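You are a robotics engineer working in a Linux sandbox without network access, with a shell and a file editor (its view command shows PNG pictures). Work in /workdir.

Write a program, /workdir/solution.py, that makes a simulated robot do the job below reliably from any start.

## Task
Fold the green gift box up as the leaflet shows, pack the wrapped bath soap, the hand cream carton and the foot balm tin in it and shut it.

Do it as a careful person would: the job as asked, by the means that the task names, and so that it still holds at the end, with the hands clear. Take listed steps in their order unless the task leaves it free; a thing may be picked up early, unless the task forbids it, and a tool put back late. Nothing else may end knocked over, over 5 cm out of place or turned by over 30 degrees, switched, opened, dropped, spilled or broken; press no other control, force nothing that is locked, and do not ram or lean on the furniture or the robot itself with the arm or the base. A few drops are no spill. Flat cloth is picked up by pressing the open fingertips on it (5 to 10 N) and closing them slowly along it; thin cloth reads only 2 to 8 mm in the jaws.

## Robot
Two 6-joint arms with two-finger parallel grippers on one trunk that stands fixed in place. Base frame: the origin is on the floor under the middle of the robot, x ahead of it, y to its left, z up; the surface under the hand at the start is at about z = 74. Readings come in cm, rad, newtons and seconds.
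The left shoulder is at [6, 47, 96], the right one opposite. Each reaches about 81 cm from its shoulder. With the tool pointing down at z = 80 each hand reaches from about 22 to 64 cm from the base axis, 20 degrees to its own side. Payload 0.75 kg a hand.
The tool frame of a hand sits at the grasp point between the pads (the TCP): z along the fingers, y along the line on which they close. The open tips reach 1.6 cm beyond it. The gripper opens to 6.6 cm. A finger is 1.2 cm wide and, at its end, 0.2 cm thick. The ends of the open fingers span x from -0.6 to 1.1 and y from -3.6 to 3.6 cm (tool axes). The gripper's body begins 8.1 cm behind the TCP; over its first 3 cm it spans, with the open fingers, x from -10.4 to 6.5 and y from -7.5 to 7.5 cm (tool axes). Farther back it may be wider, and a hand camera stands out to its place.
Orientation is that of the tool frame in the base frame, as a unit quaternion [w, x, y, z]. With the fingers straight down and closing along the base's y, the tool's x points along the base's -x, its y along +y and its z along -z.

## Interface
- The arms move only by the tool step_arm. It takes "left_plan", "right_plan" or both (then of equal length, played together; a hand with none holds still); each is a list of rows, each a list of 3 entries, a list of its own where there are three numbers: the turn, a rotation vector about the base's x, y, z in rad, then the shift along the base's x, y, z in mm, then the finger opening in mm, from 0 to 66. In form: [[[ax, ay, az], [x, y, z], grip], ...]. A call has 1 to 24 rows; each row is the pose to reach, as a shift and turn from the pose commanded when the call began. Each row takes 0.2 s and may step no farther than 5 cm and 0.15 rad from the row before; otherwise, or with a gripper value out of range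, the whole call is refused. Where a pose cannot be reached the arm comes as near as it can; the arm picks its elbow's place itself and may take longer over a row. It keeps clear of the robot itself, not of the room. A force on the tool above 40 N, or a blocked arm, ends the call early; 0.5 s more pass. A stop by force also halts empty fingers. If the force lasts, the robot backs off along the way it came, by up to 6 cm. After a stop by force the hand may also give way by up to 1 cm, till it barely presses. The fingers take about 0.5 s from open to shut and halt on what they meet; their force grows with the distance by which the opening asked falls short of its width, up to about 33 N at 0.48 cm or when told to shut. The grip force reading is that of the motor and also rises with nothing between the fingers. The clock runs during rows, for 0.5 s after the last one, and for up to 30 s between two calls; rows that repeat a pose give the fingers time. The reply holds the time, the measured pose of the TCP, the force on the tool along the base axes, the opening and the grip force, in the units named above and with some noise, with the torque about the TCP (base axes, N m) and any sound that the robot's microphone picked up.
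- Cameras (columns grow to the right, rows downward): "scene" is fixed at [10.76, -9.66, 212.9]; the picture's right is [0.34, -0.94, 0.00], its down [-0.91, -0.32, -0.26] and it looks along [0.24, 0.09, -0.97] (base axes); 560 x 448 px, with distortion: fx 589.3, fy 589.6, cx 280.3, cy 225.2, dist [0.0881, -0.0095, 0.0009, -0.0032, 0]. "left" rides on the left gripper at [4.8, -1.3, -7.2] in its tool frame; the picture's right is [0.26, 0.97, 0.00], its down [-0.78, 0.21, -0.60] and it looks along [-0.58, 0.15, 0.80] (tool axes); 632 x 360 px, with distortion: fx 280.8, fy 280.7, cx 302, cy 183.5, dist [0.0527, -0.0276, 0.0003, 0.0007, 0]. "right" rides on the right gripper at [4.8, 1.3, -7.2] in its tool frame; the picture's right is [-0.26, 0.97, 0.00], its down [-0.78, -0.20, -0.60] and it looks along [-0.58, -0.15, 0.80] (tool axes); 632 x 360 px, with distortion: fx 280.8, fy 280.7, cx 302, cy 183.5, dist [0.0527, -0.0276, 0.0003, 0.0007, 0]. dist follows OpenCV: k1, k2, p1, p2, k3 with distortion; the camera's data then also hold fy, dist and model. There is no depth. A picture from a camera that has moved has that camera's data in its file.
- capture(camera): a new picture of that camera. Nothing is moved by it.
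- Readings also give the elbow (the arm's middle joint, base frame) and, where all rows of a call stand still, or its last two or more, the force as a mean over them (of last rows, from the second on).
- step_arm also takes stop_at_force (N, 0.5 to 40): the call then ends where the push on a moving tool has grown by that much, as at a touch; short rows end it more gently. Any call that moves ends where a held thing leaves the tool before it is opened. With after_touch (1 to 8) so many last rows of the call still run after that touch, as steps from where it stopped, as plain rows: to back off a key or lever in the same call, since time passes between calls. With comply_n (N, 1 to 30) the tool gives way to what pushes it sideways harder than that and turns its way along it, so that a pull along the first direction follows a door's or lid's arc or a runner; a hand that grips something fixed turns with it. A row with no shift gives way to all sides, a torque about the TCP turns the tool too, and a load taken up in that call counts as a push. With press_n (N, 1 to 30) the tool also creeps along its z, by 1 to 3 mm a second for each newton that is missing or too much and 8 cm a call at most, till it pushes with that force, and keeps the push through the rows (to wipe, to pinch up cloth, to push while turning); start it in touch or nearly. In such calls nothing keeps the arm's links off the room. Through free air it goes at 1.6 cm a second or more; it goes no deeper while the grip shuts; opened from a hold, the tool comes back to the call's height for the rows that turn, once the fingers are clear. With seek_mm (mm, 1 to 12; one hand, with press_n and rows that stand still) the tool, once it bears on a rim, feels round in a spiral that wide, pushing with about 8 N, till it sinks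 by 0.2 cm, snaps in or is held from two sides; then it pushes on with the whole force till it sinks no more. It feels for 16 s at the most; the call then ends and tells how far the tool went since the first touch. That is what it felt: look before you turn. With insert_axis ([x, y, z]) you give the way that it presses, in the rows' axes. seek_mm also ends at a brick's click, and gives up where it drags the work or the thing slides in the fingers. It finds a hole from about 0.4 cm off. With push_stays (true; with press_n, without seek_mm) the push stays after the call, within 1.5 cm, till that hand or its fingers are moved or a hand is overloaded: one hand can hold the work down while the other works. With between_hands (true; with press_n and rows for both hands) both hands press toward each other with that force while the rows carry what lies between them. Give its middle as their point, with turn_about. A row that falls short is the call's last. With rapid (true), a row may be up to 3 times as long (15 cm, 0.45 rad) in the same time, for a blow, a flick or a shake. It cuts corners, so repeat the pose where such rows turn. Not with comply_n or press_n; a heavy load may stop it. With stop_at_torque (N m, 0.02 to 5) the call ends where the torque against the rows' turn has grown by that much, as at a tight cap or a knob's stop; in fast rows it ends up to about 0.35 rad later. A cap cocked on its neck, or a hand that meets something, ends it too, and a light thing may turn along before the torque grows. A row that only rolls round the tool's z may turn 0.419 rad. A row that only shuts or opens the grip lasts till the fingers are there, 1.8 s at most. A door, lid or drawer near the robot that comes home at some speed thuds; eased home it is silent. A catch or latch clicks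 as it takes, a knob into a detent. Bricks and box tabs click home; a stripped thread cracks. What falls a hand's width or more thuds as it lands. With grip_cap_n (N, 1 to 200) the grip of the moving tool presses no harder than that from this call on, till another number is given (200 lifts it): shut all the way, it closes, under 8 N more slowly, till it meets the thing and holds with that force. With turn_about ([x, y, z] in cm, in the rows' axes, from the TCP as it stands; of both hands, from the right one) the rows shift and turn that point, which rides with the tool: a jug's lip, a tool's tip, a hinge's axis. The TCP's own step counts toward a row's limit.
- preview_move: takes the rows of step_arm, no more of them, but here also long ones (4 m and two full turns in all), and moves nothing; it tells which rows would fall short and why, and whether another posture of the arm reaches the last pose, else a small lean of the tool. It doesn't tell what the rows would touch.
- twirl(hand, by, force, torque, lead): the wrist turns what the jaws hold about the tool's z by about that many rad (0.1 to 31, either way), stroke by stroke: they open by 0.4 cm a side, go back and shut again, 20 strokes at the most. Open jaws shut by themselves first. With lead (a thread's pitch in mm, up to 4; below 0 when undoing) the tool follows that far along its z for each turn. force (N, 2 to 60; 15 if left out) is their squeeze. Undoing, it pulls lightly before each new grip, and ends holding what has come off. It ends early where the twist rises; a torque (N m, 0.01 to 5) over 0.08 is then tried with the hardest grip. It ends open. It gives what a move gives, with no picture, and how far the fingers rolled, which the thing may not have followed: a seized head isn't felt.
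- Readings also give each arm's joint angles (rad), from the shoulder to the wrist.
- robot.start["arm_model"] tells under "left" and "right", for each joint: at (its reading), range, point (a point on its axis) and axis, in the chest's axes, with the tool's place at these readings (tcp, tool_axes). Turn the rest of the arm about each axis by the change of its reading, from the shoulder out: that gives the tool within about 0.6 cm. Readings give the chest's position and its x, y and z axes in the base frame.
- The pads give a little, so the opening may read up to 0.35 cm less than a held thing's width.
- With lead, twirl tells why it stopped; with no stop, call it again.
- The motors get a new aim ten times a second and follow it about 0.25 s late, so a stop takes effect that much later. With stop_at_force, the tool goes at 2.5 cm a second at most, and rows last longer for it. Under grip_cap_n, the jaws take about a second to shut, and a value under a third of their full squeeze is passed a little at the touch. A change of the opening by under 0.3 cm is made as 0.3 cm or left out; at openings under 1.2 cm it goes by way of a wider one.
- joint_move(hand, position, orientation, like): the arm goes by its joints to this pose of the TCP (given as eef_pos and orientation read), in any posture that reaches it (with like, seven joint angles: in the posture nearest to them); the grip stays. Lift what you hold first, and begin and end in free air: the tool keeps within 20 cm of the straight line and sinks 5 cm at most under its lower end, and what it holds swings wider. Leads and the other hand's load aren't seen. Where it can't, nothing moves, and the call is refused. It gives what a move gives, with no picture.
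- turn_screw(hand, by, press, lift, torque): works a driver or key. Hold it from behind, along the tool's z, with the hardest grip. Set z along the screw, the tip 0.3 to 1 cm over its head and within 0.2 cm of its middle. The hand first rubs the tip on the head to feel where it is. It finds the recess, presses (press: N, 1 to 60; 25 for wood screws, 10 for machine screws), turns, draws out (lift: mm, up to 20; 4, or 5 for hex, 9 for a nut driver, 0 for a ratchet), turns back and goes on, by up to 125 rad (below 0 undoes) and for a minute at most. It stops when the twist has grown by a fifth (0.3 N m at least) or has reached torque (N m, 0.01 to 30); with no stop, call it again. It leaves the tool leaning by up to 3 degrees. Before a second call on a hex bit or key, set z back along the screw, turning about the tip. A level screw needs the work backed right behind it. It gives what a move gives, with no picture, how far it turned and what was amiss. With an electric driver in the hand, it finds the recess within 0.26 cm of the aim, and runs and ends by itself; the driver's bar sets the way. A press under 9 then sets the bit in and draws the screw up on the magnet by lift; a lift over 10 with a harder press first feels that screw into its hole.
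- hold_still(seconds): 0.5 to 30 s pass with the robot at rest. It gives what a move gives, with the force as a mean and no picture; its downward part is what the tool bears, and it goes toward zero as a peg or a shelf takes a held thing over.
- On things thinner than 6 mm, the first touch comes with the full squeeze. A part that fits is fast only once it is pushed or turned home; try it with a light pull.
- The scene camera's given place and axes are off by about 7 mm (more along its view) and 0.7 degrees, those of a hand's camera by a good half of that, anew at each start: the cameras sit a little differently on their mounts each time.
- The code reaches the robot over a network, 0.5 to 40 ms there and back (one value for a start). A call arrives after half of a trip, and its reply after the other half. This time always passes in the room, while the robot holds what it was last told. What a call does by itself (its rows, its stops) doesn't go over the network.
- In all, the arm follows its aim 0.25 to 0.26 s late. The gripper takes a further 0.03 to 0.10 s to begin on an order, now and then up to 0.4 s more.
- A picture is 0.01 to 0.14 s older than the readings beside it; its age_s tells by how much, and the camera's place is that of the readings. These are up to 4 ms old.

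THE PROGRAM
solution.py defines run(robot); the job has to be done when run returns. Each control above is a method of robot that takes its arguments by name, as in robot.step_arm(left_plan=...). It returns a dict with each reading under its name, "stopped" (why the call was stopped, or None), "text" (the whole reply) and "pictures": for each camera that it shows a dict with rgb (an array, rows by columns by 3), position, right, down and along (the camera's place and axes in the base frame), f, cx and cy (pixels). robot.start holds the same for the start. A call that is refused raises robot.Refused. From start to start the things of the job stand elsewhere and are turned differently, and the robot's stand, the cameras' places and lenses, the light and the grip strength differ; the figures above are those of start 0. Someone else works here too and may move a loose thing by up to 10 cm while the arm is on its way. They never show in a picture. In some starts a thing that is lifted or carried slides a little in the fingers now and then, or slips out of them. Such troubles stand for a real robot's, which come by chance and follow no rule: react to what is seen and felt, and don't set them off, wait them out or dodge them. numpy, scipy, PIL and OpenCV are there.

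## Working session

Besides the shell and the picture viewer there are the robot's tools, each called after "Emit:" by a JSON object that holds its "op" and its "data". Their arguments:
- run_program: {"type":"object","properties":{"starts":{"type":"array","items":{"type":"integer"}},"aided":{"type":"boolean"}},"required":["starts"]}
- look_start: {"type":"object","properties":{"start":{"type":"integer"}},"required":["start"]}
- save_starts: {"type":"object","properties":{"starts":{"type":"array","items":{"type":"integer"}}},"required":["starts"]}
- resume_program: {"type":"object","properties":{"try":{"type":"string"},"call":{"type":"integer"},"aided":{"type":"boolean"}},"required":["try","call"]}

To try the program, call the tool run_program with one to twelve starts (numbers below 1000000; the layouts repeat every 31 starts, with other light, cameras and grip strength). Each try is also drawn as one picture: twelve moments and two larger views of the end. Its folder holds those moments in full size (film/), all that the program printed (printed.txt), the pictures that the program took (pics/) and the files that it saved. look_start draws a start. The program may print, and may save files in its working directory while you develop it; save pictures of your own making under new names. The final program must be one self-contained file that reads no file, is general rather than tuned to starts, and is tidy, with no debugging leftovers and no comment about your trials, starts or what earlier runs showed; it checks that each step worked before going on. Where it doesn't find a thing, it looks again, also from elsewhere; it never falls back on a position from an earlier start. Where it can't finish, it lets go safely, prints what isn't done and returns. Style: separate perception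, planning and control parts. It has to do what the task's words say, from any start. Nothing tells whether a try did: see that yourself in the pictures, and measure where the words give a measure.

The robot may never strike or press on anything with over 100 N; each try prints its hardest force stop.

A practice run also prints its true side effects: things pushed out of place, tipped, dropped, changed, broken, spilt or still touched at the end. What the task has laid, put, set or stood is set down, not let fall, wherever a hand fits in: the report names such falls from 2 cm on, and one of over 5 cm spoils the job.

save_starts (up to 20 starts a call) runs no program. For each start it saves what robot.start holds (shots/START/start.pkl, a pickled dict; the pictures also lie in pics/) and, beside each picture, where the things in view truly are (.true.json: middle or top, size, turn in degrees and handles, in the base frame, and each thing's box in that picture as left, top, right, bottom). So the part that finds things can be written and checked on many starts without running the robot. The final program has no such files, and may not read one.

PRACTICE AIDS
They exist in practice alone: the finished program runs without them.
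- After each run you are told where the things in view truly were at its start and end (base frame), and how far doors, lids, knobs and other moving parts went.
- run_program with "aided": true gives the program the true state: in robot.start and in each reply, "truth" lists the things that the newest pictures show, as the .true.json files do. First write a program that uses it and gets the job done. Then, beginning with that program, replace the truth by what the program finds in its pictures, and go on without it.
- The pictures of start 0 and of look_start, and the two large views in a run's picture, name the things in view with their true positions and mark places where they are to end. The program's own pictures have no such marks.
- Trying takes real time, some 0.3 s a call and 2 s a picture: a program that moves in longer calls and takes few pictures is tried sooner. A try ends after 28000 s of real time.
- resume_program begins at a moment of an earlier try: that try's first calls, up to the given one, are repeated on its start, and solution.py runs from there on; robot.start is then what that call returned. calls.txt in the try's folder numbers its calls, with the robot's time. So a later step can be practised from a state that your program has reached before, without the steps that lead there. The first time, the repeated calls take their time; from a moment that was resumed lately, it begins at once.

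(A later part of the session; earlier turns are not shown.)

```bash
cd /workdir; ls; ls src dev tmp; wc -l src/* dev/*.py; cat src/a_head.py src/b_model.py
```

```text
dev
pics
runs
shots
solution.py
src
start0
tmp
dev:
__pycache__
build.py
ctl.py
lib.py
model.py
prog.py
skills.py
view.py
vis.py

src:
a_head.py
b_model.py
c_see.py

tmp:
a.py
col.py
err.pkl
fing.py
hand.py
k.py
outl.py
scenes0.png
scenes1.png
scenes2.png
t1.py
v.png
    85 src/a_head.py
   245 src/b_model.py
   354 src/c_see.py
     5 dev/build.py
   165 dev/ctl.py
   116 dev/lib.py
    48 dev/model.py
   682 dev/prog.py
   277 dev/skills.py
    21 dev/view.py
    68 dev/vis.py
  2066 total
"""Fold the green gift box, pack the three goods in it and shut it.

The parts, in order: geometry, models (arms, box, goods), perception, planning,
control, skills and the job.  Lengths are in cm, angles in degrees, joint angles
and rotation vectors in rad, finger openings in mm and forces in N.

The box's own axes: the origin is under the middle of its floor, +y points to the
lid, -y to the front wall, z up.  A hinge reads 0 when flat and 90 when folded.
"""
import itertools
import re
from collections import namedtuple

import cv2
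import numpy as np
from scipy.ndimage import gaussian_filter, map_coordinates
from scipy.optimize import least_squares
from scipy.spatial.transform import Rotation


class Trouble(Exception):
    """A step could not be done."""


# ---------------------------------------------------------------- geometry

X, Y, UP = np.eye(3)
ZERO = np.zeros(3)
FLAT = np.array([1., 1., 0.])
DOWN = np.diag([-1., 1., -1.])
TABLE = 74.


def sin(deg):
    return np.sin(np.radians(deg))


def cos(deg):
    return np.cos(np.radians(deg))


def norm(v):
    return np.linalg.norm(v, axis=-1)


def unit(v):
    return np.asarray(v, float) / norm(v)


def wrap(deg, period=360):
    return (deg + period / 2) % period - period / 2


def spin(axis, rad):
    """Rotation matrix (or a stack of them) about a unit axis."""
    x, y, z = axis
    cross = np.array([[0, -z, y], [z, 0, -x], [-y, x, 0]])
    rad = np.asarray(rad, float)[..., None, None]
    return np.eye(3) + np.sin(rad) * cross + (1 - np.cos(rad)) * (cross @ cross)


def turn(axis, deg):
    return spin(axis, np.radians(deg))


def from_rotvec(w):
    return spin(w / (norm(w) + 1e-12), norm(w))


def to_rotvec(R):
    return Rotation.from_matrix(R).as_rotvec()


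def lean(towards, deg):
    """The direction that points down and by `deg` towards a level direction."""
    return unit(towards) * sin(deg) - UP * cos(deg)


def tool_axes(fingers, closing):
    """The tool frame with its fingers and its closing line along these directions."""
    z = unit(fingers)
    y = unit(closing - z * (closing @ z))
    return np.c_[np.cross(y, z), y, z]


# ---------------------------------------------------------------- models

HANDS = ('left', 'right')
OTHER = {'left': 'right', 'right': 'left'}
MIRROR = {'left': -1, 'right': 1}
SHOULDER = {'left': np.array([6., 47., 96.]), 'right': np.array([6., -47., 96.])}
UPPER_ARM, ELBOW_OFFSET, FOREARM, HAND_LENGTH = np.hypot(30, 6), np.arctan2(6, 30), 30., 20.
JOINT_LOW = np.array([-3.054, -1.815, ELBOW_OFFSET + 0.15, -3.054, 0.15, -3.054])
JOINT_HIGH = np.array([3.054, 1.222, 3.107, 3.054, 2.155, 3.054])


def forward(hand, q):
    """Place and axes of the tool at these joint angles."""
    m = MIRROR[hand]
    base = spin(UP, m * q[0])
    forearm = base @ spin(Y, q[1] + q[2])
    R = forearm @ spin(UP, m * q[3]) @ spin(Y, q[4]) @ spin(UP, m * q[5])
    elbow = SHOULDER[hand] + (base @ spin(Y, q[1] + ELBOW_OFFSET))[:, 2] * UPPER_ARM
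    return elbow + forearm[:, 2] * FOREARM + R[:, 2] * HAND_LENGTH, R


def inverse(hand, p, R):
    """Joint angles for a pose or a stack of poses; out of reach, the elbow is straight."""
    m = MIRROR[hand]
    wrist = p - R[..., 2] * HAND_LENGTH - SHOULDER[hand]
    span = norm(wrist)
    base = np.arctan2(wrist[..., 1], wrist[..., 0])
    tilt = np.arctan2(norm(wrist[..., :2]), wrist[..., 2])

    def corner(a, b):
        return np.arccos(np.clip((a * a + span * span - b * b) / (2 * a * span), -1, 1))

    upper, fore = tilt - corner(UPPER_ARM, FOREARM), tilt + corner(FOREARM, UPPER_ARM)
    M = np.swapaxes(spin(UP, base) @ spin(Y, fore), -1, -2) @ R
    return np.stack([m * base, upper - ELBOW_OFFSET, fore - upper + ELBOW_OFFSET,
                     m * np.arctan2(M[..., 1, 2], M[..., 0, 2]),
                     np.arccos(np.clip(M[..., 2, 2], -1, 1)),
                     m * np.arctan2(M[..., 2, 1], -M[..., 2, 0])], -1)


def fingertip(side=0, gap=0):
    """The end of one finger's pad (side +1 or -1), or the point between both, in tool axes."""
    return np.array([0.33, side * gap / 20, 1.6])


TIPS = fingertip()


def hand_balls(hand, gap):
    """Balls (x, y, z, radius in tool axes) that cover a hand; the first six are its fingers."""
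    balls = [(x, side * (gap / 20 + y), z, r) for side in (-1, 1)
             for x, y, z, r in ((0.3, 0.3, 0.6, 0.9), (0, 0.9, -1.9, 1.7), (-0.2, 1.6, -5, 2.8))]
    balls += [(-0.2, y, -8.5, 2.4) for y in (-5.8, -2, 2, 5.8)]
    balls += [(-8.7, 0, -11.6, 3.5), (-4.5, 0, -12, 2), (4.9, 1.3 * MIRROR[hand], -8.2, 1.7),
              (-0.6, 0, -12, 3.6), (-0.6, 0, -16, 3.6), (0, 0, -20.5, 3.4)]
    return np.array(balls)


def arm_balls(hand, p, R, gap):
    """Middles and radii of balls that cover the hand and the forearm, for one pose or a stack."""
    balls, q = hand_balls(hand, gap), inverse(hand, p, R)
    middles = p[..., None, :] + balls[:, :3] @ np.swapaxes(R, -1, -2)
    forearm = (spin(UP, MIRROR[hand] * q[..., 0]) @ spin(Y, q[..., 1] + q[..., 2]))[..., 2]
    back = np.array([4.5, 9, 14, 20, 28])[:, None]
    middles = np.concatenate([middles, (p - R[..., 2] * HAND_LENGTH)[..., None, :]
                              - back * forearm[..., None, :]], -2)
    return middles, np.r_[balls[:, 3], [3.2] * len(back)]


CARD = 0.28
Panel = namedtuple('Panel', 'parent crease outward outline')


def cut_blank():
    """The panels of the flat blank, each with its crease and its anticlockwise outline."""
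    def band(x0, y0, x1, y1):
        return [(x0, y0), (x1, y1), (-x1, y1), (-x0, y0)]

    ear = [(10, 8.32), (14.75, 8.32), (14.75, 12.4), (13.75, 14.2), (10, 14.2)]
    wing = [(9.15, 14.5), (11, 15.3), (12, 16.6), (13.55, 19.5), (13.55, 28.1), (9.15, 29.7)]
    side = [(9.65, -8.32), (14.95, -8.32), (14.95, 8.32), (9.65, 8.32)]
    panels = {
        'floor': (None, (0, 0), (0, 0), band(9.65, -8.65, 9.65, 8.65)),
        'front wall': ('floor', (0, -8.65), (0, -1), band(9.65, -13.96, 9.65, -8.65)),
        'wall top': ('front wall', (0, -13.96), (0, -1), band(9.2, -14.63, 9.2, -13.96)),
        'inner wall': ('wall top', (0, -14.63), (0, -1), band(8.75, -19.7, 9.15, -14.63)),
        'back wall': ('floor', (0, 8.65), (0, 1), band(9.65, 8.65, 9.65, 13.96)),
        'lid': ('back wall', (0, 13.96), (0, 1), band(9.15, 13.96, 9.15, 30.28)),
        'lid flap': ('lid', (0, 30.28), (0, 1), band(8.6, 30.28, 7.35, 34.87))}
    for name, sx in (('left', -1), ('right', 1)):
        def mirrored(points, sy=1):
            return [(sx * x, sy * y) for x, y in points][::sx * sy]
        panels[f'{name} side'] = ('floor', (sx * 9.65, 0), (sx, 0), mirrored(side))
        panels[f'{name} lid wing'] = ('lid', (sx * 9.15, 23.8), (sx, 0), mirrored(wing))
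        for end, sy in (('front', -1), ('back', 1)):
            panels[f'{name} {end} ear'] = (f'{name} side', (sx * 12.3, sy * 8.32), (0, sy),
                                           mirrored(ear, sy))
    return {name: Panel(parent, np.r_[crease, 0.], np.r_[outward, 0.], np.pad(outline, ((0, 0), (0, 1))))
            for name, (parent, crease, outward, outline) in panels.items()}


def cut_rims(panels):
    """For each panel the short pieces of its cut (not creased) edge, as strips of four corners."""
    rims = {}
    for name, panel in panels.items():
        creases = [p for p in panels.values() if p.parent and (p is panel or p.parent == name)]
        strips = []
        for a, b in zip(panel.outline, np.roll(panel.outline, -1, 0)):
            if any(abs((a - c.crease) @ c.outward) + abs((b - c.crease) @ c.outward) < 0.01 for c in creases):
                continue
            ends = np.linspace(a, b, int(norm(b - a) / 1.5) + 2)
            half = UP * CARD / 2
            strips += [(c - half, d - half, d + half, c + half) for c, d in zip(ends, ends[1:])]
        rims[name] = np.array(strips).reshape(-1, 4, 3)
    return rims


PANELS = cut_blank()
RIMS = cut_rims(PANELS)


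class Placed:
    """Something that stands on the table at x, y, turned by yaw."""

    def __init__(self, x, y, yaw):
        self.pose = np.array([x, y, yaw], float)
        self.origin, self.R = np.array([x, y, TABLE]), turn(UP, yaw)

    def to_base(self, points):
        return self.origin + np.asarray(points, float) @ self.R.T

    def to_local(self, points):
        return (points - self.origin) @ self.R

    def at(self, x, y, z=0.):
        return self.to_base([x, y, z])


class Box(Placed):
    """The gift box: where it stands and how far each hinge is folded."""

    def __init__(self, x=0., y=0., yaw=0., angles=None):
        super().__init__(x, y, yaw)
        self.angles = {**dict.fromkeys(PANELS, 0.), **(angles or {})}
        self.frames = {'floor': (self.R, self.at(0, 0, CARD / 2))}
        for name, panel in list(PANELS.items())[1:]:
            R, t = self.frames[panel.parent]
            fold = turn((panel.outward[1], -panel.outward[0], 0), self.angles[name])
            self.frames[name] = (R @ fold, t + R @ (panel.crease - fold @ panel.crease))

    def moved(self, pose):
        return Box(*pose, self.angles)

    def folded(self, angles):
        return Box(*self.pose, {**self.angles, **angles})

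    def on(self, name, points):
        """Where points of a panel, given as on the flat blank, now are."""
        R, t = self.frames[name]
        return t + np.asarray(points, float) @ R.T

    def cloud(self):
        """Points spread over all panels."""
        points = []
        for name, panel in PANELS.items():
            ring = np.vstack([np.linspace(a, b, int(norm(b - a) / 2.5) + 1, endpoint=False)
                              for a, b in zip(panel.outline, np.roll(panel.outline, -1, 0))])
            middle = ring.mean(0)
            shares = np.linspace(1, 0, int(np.ptp(ring, axis=0)[:2].min() / 5) + 1, endpoint=False)
            points += [self.on(name, middle + (ring - middle) * share) for share in shares]
        return np.vstack(points)

    def solids(self):
        """Convex pieces for drawing, each as its two faces."""
        return [self.on(name, [panel.outline - UP * CARD / 2, panel.outline + UP * CARD / 2])
                for name, panel in PANELS.items()]

    def rims(self):
        return np.concatenate([self.on(name, rim) for name, rim in RIMS.items()])

    def rims_in_sight(self, eye):
        """Which cut edges face this point with no panel in between."""
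        rims = self.rims()
        out = np.cross(rims[:, 1] - rims[:, 0], rims[:, 3] - rims[:, 0])
        spots = rims.mean(1) + 0.05 * out / norm(out)[:, None]
        seen = ((eye - spots) * out).sum(1) > 0
        for name, panel in PANELS.items():
            R, t = self.frames[name]
            a, b = (spots - t) @ R, (eye - t) @ R
            share = a[:, 2] / (a[:, 2] - b[2] + 1e-9)
            hit = a + share[:, None] * (b - a)
            inward = np.cross(UP, np.roll(panel.outline, -1, 0) - panel.outline)
            inside = (hit @ inward.T > (panel.outline * inward).sum(1) - 0.1 * norm(inward)).all(1)
            seen &= ~(inside & (share > 0) & (share < 1) & (np.abs(a[:, 2]) > CARD / 2))
        return seen


GOOD_HEIGHT = 2.2
GOOD_SIZES = {'soap': (7.5, 4.8), 'tin': (5.4, 5.4), 'carton': (10., 2.8)}


class Good(Placed):
    """One of the things to pack; its length lies along its own x."""

    def __init__(self, name, x, y, yaw):
        super().__init__(x, y, yaw)
        self.name, (self.length, self.width) = name, GOOD_SIZES[name]

    def moved(self, pose):
        return Good(self.name, *pose)

    def ring(self, z):
        if self.name == 'tin':
            shape = np.c_[cos(np.arange(0, 360, 20)), sin(np.arange(0, 360, 20))]
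        else:
            shape = np.array([(1, -1), (1, -0.5), (1, 0), (1, 1), (0.5, 1), (0, 1), (-0.5, 1)], float)
            shape = np.vstack([shape, -shape])
        return self.to_base(np.c_[shape * (self.length / 2, self.width / 2), np.full(len(shape), z)])

    def cloud(self):
        return np.vstack([self.ring(GOOD_HEIGHT), self.at(0, 0, GOOD_HEIGHT)])

    def solids(self):
        """What shows the good's colour: all of it, but only the top of the tin."""
        return [np.array([self.ring(GOOD_HEIGHT if self.name == 'tin' else 0), self.ring(GOOD_HEIGHT)])]


class Leaflet(Placed):
    """The leaflet on its stand; the origin is the middle of its foot, its own x points behind it."""
    WIDTH, HEIGHT, DEPTH, SLOPE = 42., 26.5, 19.3, 0.47

    def moved(self, pose):
        return Leaflet(*pose)

    def solids(self):
        sheet = self.to_base([(z * self.SLOPE, side * self.WIDTH / 2, z)
                              for side, z in ((-1, 0), (1, 0), (1, self.HEIGHT), (-1, self.HEIGHT))])
        return [np.array([sheet, sheet])]

    def distance(self, points):
        x, y, z = np.moveaxis(self.to_local(points), -1, 0)
        front = (z * self.SLOPE - x) / np.hypot(1, self.SLOPE)
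        return np.max([front, x - self.DEPTH, np.abs(y) - self.WIDTH / 2, z - self.HEIGHT], axis=0)
```

```bash
cd /workdir; cat src/c_see.py
```

```text
# ---------------------------------------------------------------- perception

CARD_COLOUR = np.array([0.255, 0.455, 0.29])
LEFT_MOUNT = (np.array([4.83, -1.28, -7.2]),
              np.array([[0.2563, -0.7757, -0.5768], [0.9666, 0.2057, 0.1528], [0.0002, -0.5967, 0.8025]]))
MOUNTS = {'left': LEFT_MOUNT,
          'right': (LEFT_MOUNT[0] * [1, -1, 1], LEFT_MOUNT[1] * np.outer([1, -1, 1], [-1, 1, 1]))}


def doubt(cm, deg):
    """Standard deviations of a pose's shift and rotation vector."""
    return np.r_[[cm] * 3, [np.radians(deg)] * 3]


def colour_gains(pictures):
    """Channel gains that give the card its known colour, or None if no card shows."""
    rgb = np.vstack([p['rgb'][::3, ::3].reshape(-1, 3) for p in pictures]).astype(float)
    card = rgb[(rgb[:, 1] - rgb[:, 0] > 0.085 * (rgb.sum(1) + 15)) & (rgb[:, 1] > 60)]
    if len(card) < 100:
        return None
    return CARD_COLOUR / np.median(card / card.sum(1, keepdims=True), axis=0)


class View:
    """An undistorted picture, the colours of its pixels and the camera that took it.

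    `error` is a small move of the camera about `pivot` that a fit may find, and `doubt`
    says how large it is expected to be.  A hand camera's pivot is the tool's point.
    """

    def __init__(self, picture, gains, position, axes, pivot=None, shrink=1):
        K = np.array([[picture['f'], 0, picture['cx']], [0, picture['fy'], picture['cy']], [0, 0, 1.]])
        rgb = cv2.undistort(np.asarray(picture['rgb']), K, np.array(picture['dist'], float))
        rgb = cv2.resize(rgb.astype(np.float32), None, fx=1 / shrink, fy=1 / shrink, interpolation=cv2.INTER_AREA)
        self.focus, self.centre = np.diag(K)[:2] / shrink, (K[:2, 2] + 0.5) / shrink - 0.5
        self.position, self.axes = position, axes
        self.pivot = position if pivot is None else pivot
        self.error, self.doubt = np.zeros(6), np.zeros(6)
        red, green, blue = np.moveaxis(cv2.GaussianBlur(rgb, (0, 0), 0.5) * np.float32(gains), -1, 0)
        self.light = red + green + blue + 15
        self.green = (green - red) / self.light
        self.yellow = (red + green - 2 * blue) / 2 / self.light
        self.vivid = 0.476 * self.green + 0.879 * self.yellow
        self.free = np.ones(self.light.shape, np.float32)

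    def camera(self, error=None):
        error = self.error if error is None else error
        R = from_rotvec(error[3:])
        return self.pivot + error[:3] + R @ (self.position - self.pivot), R @ self.axes

    def project(self, points, error=None):
        position, axes = self.camera(error)
        local = (points - position) @ axes
        return local[..., :2] / np.maximum(local[..., 2:], 0.3) * self.focus + self.centre

    def on_level(self, pixels, z=TABLE):
        """Where the rays of these pixels meet a level plane."""
        position, axes = self.camera()
        flat = (np.asarray(pixels, float) - self.centre) / self.focus
        rays = np.concatenate([flat, np.ones_like(flat[..., :1])], -1) @ axes.T
        return position + rays * (z - position[2]) / np.minimum(rays[..., 2:], -0.05)

    def hide_fingers(self, R, gap):
        """Leave out what the fingers cover, since they mirror the colours around them."""
        finger = np.array([(-0.3, -0.1, 1.7), (0.95, -0.1, 1.7), (0.95, 0.35, 1.7), (-0.3, 0.35, 1.7),
                           (-1.6, 0, -1.9), (1.6, 0, -1.4), (1.6, 1.6, -1.4), (-1.6, 2, -1.9),
                           (-3.2, 0, -5), (-3.2, 5, -5), (2.6, 4.5, -4.5), (2.2, 0, -4.5)])
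        for side in (-1, 1):
            points = self.pivot + ((finger + Y * gap / 20) * (1, side, 1)) @ R.T
            cv2.fillConvexPoly(self.free, cv2.convexHull(self.project(points).astype(np.int32)), 0)

    def card_evidence(self):
        """Per pixel: +1 for green card to -1 for table or cut edge, and how much that counts."""
        return (np.clip((self.green - 0.005) / 0.09, -1, 1),
                np.clip((self.vivid - 0.06) / 0.025, 0, 1) * self.free)

    def wood(self):
        return (self.green < -0.055) & (self.vivid > 0.07)

    def draw(self, solids, rims, error, window):
        """The picture these pieces would give within a window: +1 on them, -1 beside them."""
        fine, (x0, y0, x1, y1) = 3, window
        position, axes = self.camera(error)
        canvas = np.zeros(((y1 - y0) * fine, (x1 - x0) * fine), np.uint8)

        def pixels(local):
            spots = local[..., :2] / local[..., 2:] * self.focus + self.centre - (x0, y0)
            return np.round(((spots + 0.5) * fine - 0.5) * 8).astype(np.int32)

        for solid in solids:
            a = (solid - position) @ axes
            if a[..., 2].min() < 1:
                b = np.roll(a, 1, axis=1)
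                cut = (a[..., 2] < 1) != (b[..., 2] < 1)
                share = (1 - a[cut][:, 2:]) / (b[cut] - a[cut])[:, 2:]
                a = np.vstack([a[a[..., 2] >= 1], a[cut] + share * (b[cut] - a[cut])])
            if a.size:
                cv2.fillConvexPoly(canvas, cv2.convexHull(pixels(a.reshape(-1, 3))), 255, shift=3)
        local = (rims - position) @ axes
        cv2.fillPoly(canvas, list(pixels(local[local[..., 2].min(1) > 1])), 0, shift=3)
        return cv2.resize(canvas, (x1 - x0, y1 - y0), interpolation=cv2.INTER_AREA).astype(np.float32) / 127.5 - 1


class Match:
    """Compares drawings of one thing with the evidence in one view."""

    def __init__(self, view, evidence, thing, border):
        self.view = view
        points = np.vstack([solid.reshape(-1, 3) for solid in thing.solids()])
        spots, size = view.project(points), np.array(view.light.shape[::-1])
        x0, y0 = np.clip(spots.min(0) - border, 0, size - 8).astype(int)
        x1, y1 = np.clip(spots.max(0) + border, (x0 + 8, y0 + 8), size).astype(int)
        self.window = (x0, y0, x1, y1)
        self.seen, self.weight = (layer[y0:y1, x0:x1].astype(np.float32) for layer in evidence)
        self.range = np.percentile(norm(points - view.position), 20)

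    def sight(self, thing):
        return thing.rims_in_sight(self.view.camera()[0]) if isinstance(thing, Box) else None

    def residual(self, thing, sight, error=None, blur=0.7):
        rims = np.zeros((0, 4, 3)) if sight is None else thing.rims()[sight]
        drawn = cv2.GaussianBlur(self.view.draw(thing.solids(), rims, error, self.window), (0, 0), 0.7)
        misfit = (drawn - self.seen) * self.weight
        if blur >= 2:
            misfit = cv2.resize(misfit, None, fx=1 / blur, fy=1 / blur, interpolation=cv2.INTER_AREA)
        return cv2.GaussianBlur(misfit, (0, 0), 1.2 if blur >= 2 else blur).ravel()

    def cost(self, thing):
        return float(np.square(self.residual(thing, self.sight(thing))).sum())

    def wrong_share(self, thing):
        """The share of the thing's area on which drawing and picture disagree; 1 if hardly seen."""
        area = (self.weight * (self.seen > 0)).sum()
        return (np.abs(self.residual(thing, self.sight(thing))) > 1.2).sum() / area if area > 40 else 1.


def align(matches, build, spread, lever, blurs):
    """Fit the numbers x of a thing `build(x)`, and the views' errors, to the pictures.

    x starts from zero with standard deviations `spread`; a unit of x moves the thing's
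    edges by about `lever` cm.  Returns x and the information matrix of the whole fit.
    """
    count = len(spread)
    sigma = np.concatenate([spread] + [np.maximum(m.view.doubt, 1e-7) for m in matches])
    x = np.concatenate([np.zeros(count)] + [m.view.error for m in matches])
    for blur in blurs:
        information, pull = np.diag(sigma ** -2.), -x / sigma ** 2
        thing = build(x[:count])
        for i, match in enumerate(matches):
            own = np.arange(6) + count + 6 * i
            columns = [k for k in [*range(count), *own] if sigma[k] > 1e-6]
            sight, step = match.sight(thing), 0.6 * max(blur, 1) * match.range / match.view.focus[0]
            levers = np.r_[lever, np.tile([1, 1, 1] + [match.range] * 3, len(matches))]

            def residual(k=0, by=0.):
                z = x + by * (np.arange(len(x)) == k)
                return match.residual(build(z[:count]) if by and k < count else thing, sight, z[own], blur)

            J = np.array([(residual(k, step / levers[k]) - residual(k, -step / levers[k])) * levers[k] / 2 / step
                          for k in columns], float)
            information[np.ix_(columns, columns)] += 0.15 * J @ J.T
            pull[columns] -= 0.15 * J @ residual()
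        x = x + np.linalg.solve(information, pull)
        for i, match in enumerate(matches):
            match.view.error = x[count + 6 * i:count + 6 * i + 6]
    return x[:count], information


def fit_pose(matches, thing, cm, deg, blurs):
    x, _ = align(matches, lambda x: thing.moved(thing.pose + x), [cm, cm, deg], [1, 1, 0.2], blurs)
    return thing.moved(thing.pose + x)


def search_box(view, box, yaws):
    """The place and turn, anywhere on the table, at which the box best covers the green."""
    xs, ys = np.arange(-20., 100), np.arange(-80., 100)
    grid = np.stack(np.meshgrid(xs, ys, [TABLE]), -1)[:, :, 0]
    seen, weight = view.card_evidence()
    plan = cv2.remap((seen * weight).astype(np.float32), view.project(grid).astype(np.float32), None, cv2.INTER_LINEAR)
    best = []
    for yaw in yaws:
        stamp = np.zeros((81, 81), np.float32)
        for solid in box.moved((*box.pose[:2], yaw)).solids():
            shadow = view.on_level(view.project(solid.reshape(-1, 3)))[:, :2] - box.pose[:2] + 40
            cv2.fillConvexPoly(stamp, cv2.convexHull(np.round(shadow * 8).astype(np.int32)), 1, shift=3)
        _, score, _, (column, row) = cv2.minMaxLoc(cv2.filter2D(plan, -1, stamp, borderType=cv2.BORDER_CONSTANT))
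        best.append((score, xs[column], ys[row], yaw))
    return box.moved(max(best)[1:])


def track_box(views, box, hinges, drift):
    """Refit the box after it may have drifted; `hinges` gives the range each named one may be in."""
    matches = [Match(view, view.card_evidence(), box, 40) for view in views]
    box = fit_pose(matches[:1], box, drift, 3 * drift, (6, 3, 3, 2) if drift > 1 else (3, 2))
    names = list(hinges)
    for name in names * min(len(names), 2):
        tried = [box.folded({name: angle}) for angle in np.arange(*hinges[name], 3.)]
        box = min(tried, key=lambda b: sum(match.cost(b) for match in matches))

    def build(x):
        return Box(*(box.pose + x[:3]), {**box.angles, **{n: box.angles[n] + d for n, d in zip(names, x[3:])}})

    x, _ = align(matches, build, [0.5, 0.5, 1.5] + [6] * len(names), [1, 1, 0.2] + [0.1] * len(names),
                 (2, 2, 1, 1, 0.7))
    return build(x), matches[0].wrong_share(build(x))


def find_mount(hand, pictures, gap):
    """How a hand camera really sits, from the edges of the fingers in its pictures."""
    inner, inner_root = np.array([-0.14, -0.05, 1.61]), np.array([-1.38, 0.29, -1.9])
    outer, outer_root = np.array([0.81, 0.23, 1.61]), np.array([1.44, 1.45, -1.4])
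    edges = [(inner, inner_root, np.linspace(0.06, 0.95, 10)), (outer, outer_root, np.linspace(0.06, 0.8, 10)),
             (inner, np.array([0.81, -0.04, 1.61]), np.linspace(0.25, 0.75, 4))]
    middle = (inner + inner_root + outer + outer_root) / 4
    spots, ahead, within = np.moveaxis(np.array([
        (np.array([a + (b - a) * t, a + (b - a) * (t + 0.01), middle]) + Y * gap / 20) * (1, side, 1)
        for side in (1, -1) for a, b, shares in edges for t in shares]), 1, 0)
    views = [View(picture, np.ones(3), *MOUNTS[hand]) for picture in pictures]
    lights, view, sigma = [gaussian_filter(v.light / 3, 0.6) for v in views], views[0], doubt(0.35, 0.23)
    for reach in (28, 20, 10, 5, 3, 3):
        pixels = view.project(spots)
        normals = (view.project(ahead) - pixels)[:, ::-1] * (1, -1)
        normals *= (np.sign(((pixels - view.project(within)) * normals).sum(1)) / norm(normals))[:, None]
        steps = np.arange(-reach, reach + 0.01, 0.5)
        lines = pixels[:, None] + steps[:, None] * normals[:, None]
        found = []
        for light in lights:
            level = map_coordinates(light, [lines[..., 1], lines[..., 0]], order=1, mode='nearest')
            rise = level[:, 2:] - level[:, :-2]
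            peak = (rise / (level[:, 1:-1] + 20)).argmax(1)[:, None]
            weight = np.maximum(rise, 0) ** 2 * (np.abs(np.arange(rise.shape[1]) - peak) < 4) + 1e-9
            found.append((weight @ steps[1:-1] / weight.sum(1), np.take_along_axis(rise, peak, 1)[:, 0] > 4))

        def misfit(error):
            shift = ((view.project(spots, error) - pixels) * normals).sum(1)
            return np.concatenate([(shift - edge) * clear * 2 for edge, clear in found] + [error / sigma])

        view.error = least_squares(misfit, view.error, loss='soft_l1', f_scale=2, x_scale=sigma).x
    return view.camera()


def sight_tool(view, R, blank):
    """The tool's pose in the flat blank's axes as one picture gives it, with a weight matrix."""
    view.doubt = doubt(1.5, 5)
    match = Match(view, view.card_evidence(), blank, 80)
    _, information = align([match], lambda x: blank, [], [], (14, 14, 10, 10, 6, 6, 3, 3, 2, 1, 1, 0.7))
    if match.wrong_share(blank) > 0.03:
        return None
    spread = np.linalg.inv(information) + np.diag(doubt(0.12, 0.25) ** 2)
    return (blank.to_local(view.pivot + view.error[:3]), blank.R.T @ from_rotvec(view.error[3:]) @ R,
            np.linalg.cholesky(np.linalg.inv(spread)).T)


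def solve_offsets(sightings, blank):
    """The joints' zero errors and the blank's pose that agree best with all sightings."""
    sigma = np.r_[1.5, 1.5, 1., np.tile(np.radians([4, 2.3, 2.3, 6, 3, 6]), 2)]

    def split(x):
        return Placed(*(blank.pose + x[:3])), {'left': x[3:9], 'right': x[9:]}

    def misfit(x):
        place, offsets = split(x)
        errors = [x / sigma]
        for hand, q, (p_seen, R_seen, weight) in sightings:
            p, R = forward(hand, q + offsets[hand])
            errors.append(weight @ np.r_[p - place.to_base(p_seen), to_rotvec(R @ (place.R @ R_seen).T)])
        return np.concatenate(errors)

    place, offsets = split(least_squares(misfit, np.zeros(15), loss='soft_l1', f_scale=1.5, x_scale=sigma).x)
    return blank.moved(place.pose), offsets


def blobs(mask, closing):
    """The outlines of a mask's patches, the largest first."""
    mask = cv2.morphologyEx(mask.astype(np.uint8), cv2.MORPH_CLOSE, np.ones((closing, closing), np.uint8))
    return sorted(cv2.findContours(mask, cv2.RETR_EXTERNAL, cv2.CHAIN_APPROX_NONE)[0], key=cv2.contourArea)[::-1]


def filled(view, outline):
    return cv2.fillConvexPoly(np.zeros(view.light.shape, np.float32), cv2.convexHull(outline), 1)


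class Tabletop:
    """The part of the table that the scene camera sees, as a convex outline."""

    def __init__(self, view):
        top = cv2.morphologyEx((view.wood() | (view.green > 0.08)).astype(np.uint8), cv2.MORPH_OPEN, np.ones((5, 5)))
        wood = view.wood() & (top > 0)
        corners = [view.on_level(np.argwhere(wood & (filled(view, outline) > 0))[:, ::-1])
                   for outline in blobs(top, 3) if cv2.contourArea(outline) > 2500]
        corners = np.vstack([c for c in corners if len(c) and np.median(c[:, 0]) > 20])[:, :2]
        self.outline = cv2.convexHull(corners.astype(np.float32))[:, 0].astype(float)

    def inside(self, points):
        """How far within the edge points are."""
        along = np.roll(self.outline, -1, 0) - self.outline
        inward = along[:, ::-1] * (-1, 1) / norm(along)[:, None]
        return (points[..., :2] @ inward.T - (self.outline * inward).sum(1)).min(-1)


def pale(view):
    """Pixels that are as light as paper, judged by the table's wood."""
    paper = 1.2 * np.median(view.light[view.wood()]) if view.wood().any() else 400
    return (view.light > paper) & (np.abs(view.green + 0.015) < 0.04) & (view.yellow < 0.115)


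def find_leaflet(view, table):
    """The leaflet's pose, or None if none shows."""
    paper = cv2.morphologyEx(pale(view).astype(np.uint8), cv2.MORPH_OPEN, np.ones((2, 2)))
    for outline in blobs(paper, 7)[:4]:
        foot = view.on_level(outline[:, 0])
        if cv2.contourArea(outline) < 1500 or table.inside(foot).max() < 3:
            continue
        sheet = filled(view, outline)
        evidence = (2 * sheet - 1, np.maximum(sheet, view.wood()))
        middle = view.on_level(np.argwhere(sheet).mean(0)[::-1], TABLE + 11)
        tried = []
        for yaw in (-35, 0, 35):
            leaflet = Leaflet(*(middle - turn(UP, yaw)[:, 0] * 5)[:2], yaw)
            match = Match(view, evidence, leaflet, 100)
            leaflet = fit_pose([match], leaflet, 30, 60, (16, 16, 12, 12, 8, 8, 4, 4, 2, 2))
            tried.append((Match(view, evidence, leaflet, 600).cost(leaflet), leaflet))
        return min(tried, key=lambda t: t[0])[1]
    return None


def good_mask(view, name):
    if name == 'tin':
        return (view.yellow < -0.035) & (view.green > 0.015) & (view.light > 120)
    if name == 'carton':
        return (view.green < -0.055) & (view.vivid < 0.045) & (view.light > 170)
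    return pale(view) & (view.yellow > 0.03)


def find_good(view, name, allowed):
    """A good's pose from its colour and outline, or None; `allowed(point)` limits where."""
    mask = good_mask(view, name) & (view.free > 0)
    closing = max(3, int(0.9 * view.focus[0] / (view.position[2] - TABLE)))
    found = []
    for outline in blobs(cv2.morphologyEx(mask.astype(np.uint8), cv2.MORPH_OPEN, np.ones((2, 2))), closing)[:8]:
        top = view.on_level(outline[:, 0], TABLE + GOOD_HEIGHT)[:, :2].astype(np.float32)
        middle, (a, b), yaw = cv2.minAreaRect(top)
        good = Good(name, *middle, yaw if a > b else yaw + 90)
        if not 0.35 < a * b / good.length / good.width < 3 or not allowed(good.origin):
            continue
        patch = filled(view, outline)
        evidence = (2 * patch - 1, np.maximum(patch, (view.vivid > 0.07) | (name == 'tin')) * view.free)
        match = Match(view, evidence, good, 25)
        good = fit_pose([match], good, 3, 1e-7 if name == 'tin' else 30, (3, 3, 2, 2, 1, 1))
        found.append((match.wrong_share(good), good))
    share, good = min(found, key=lambda f: f[0], default=(1, None))
    return good if share < 0.2 else None
```

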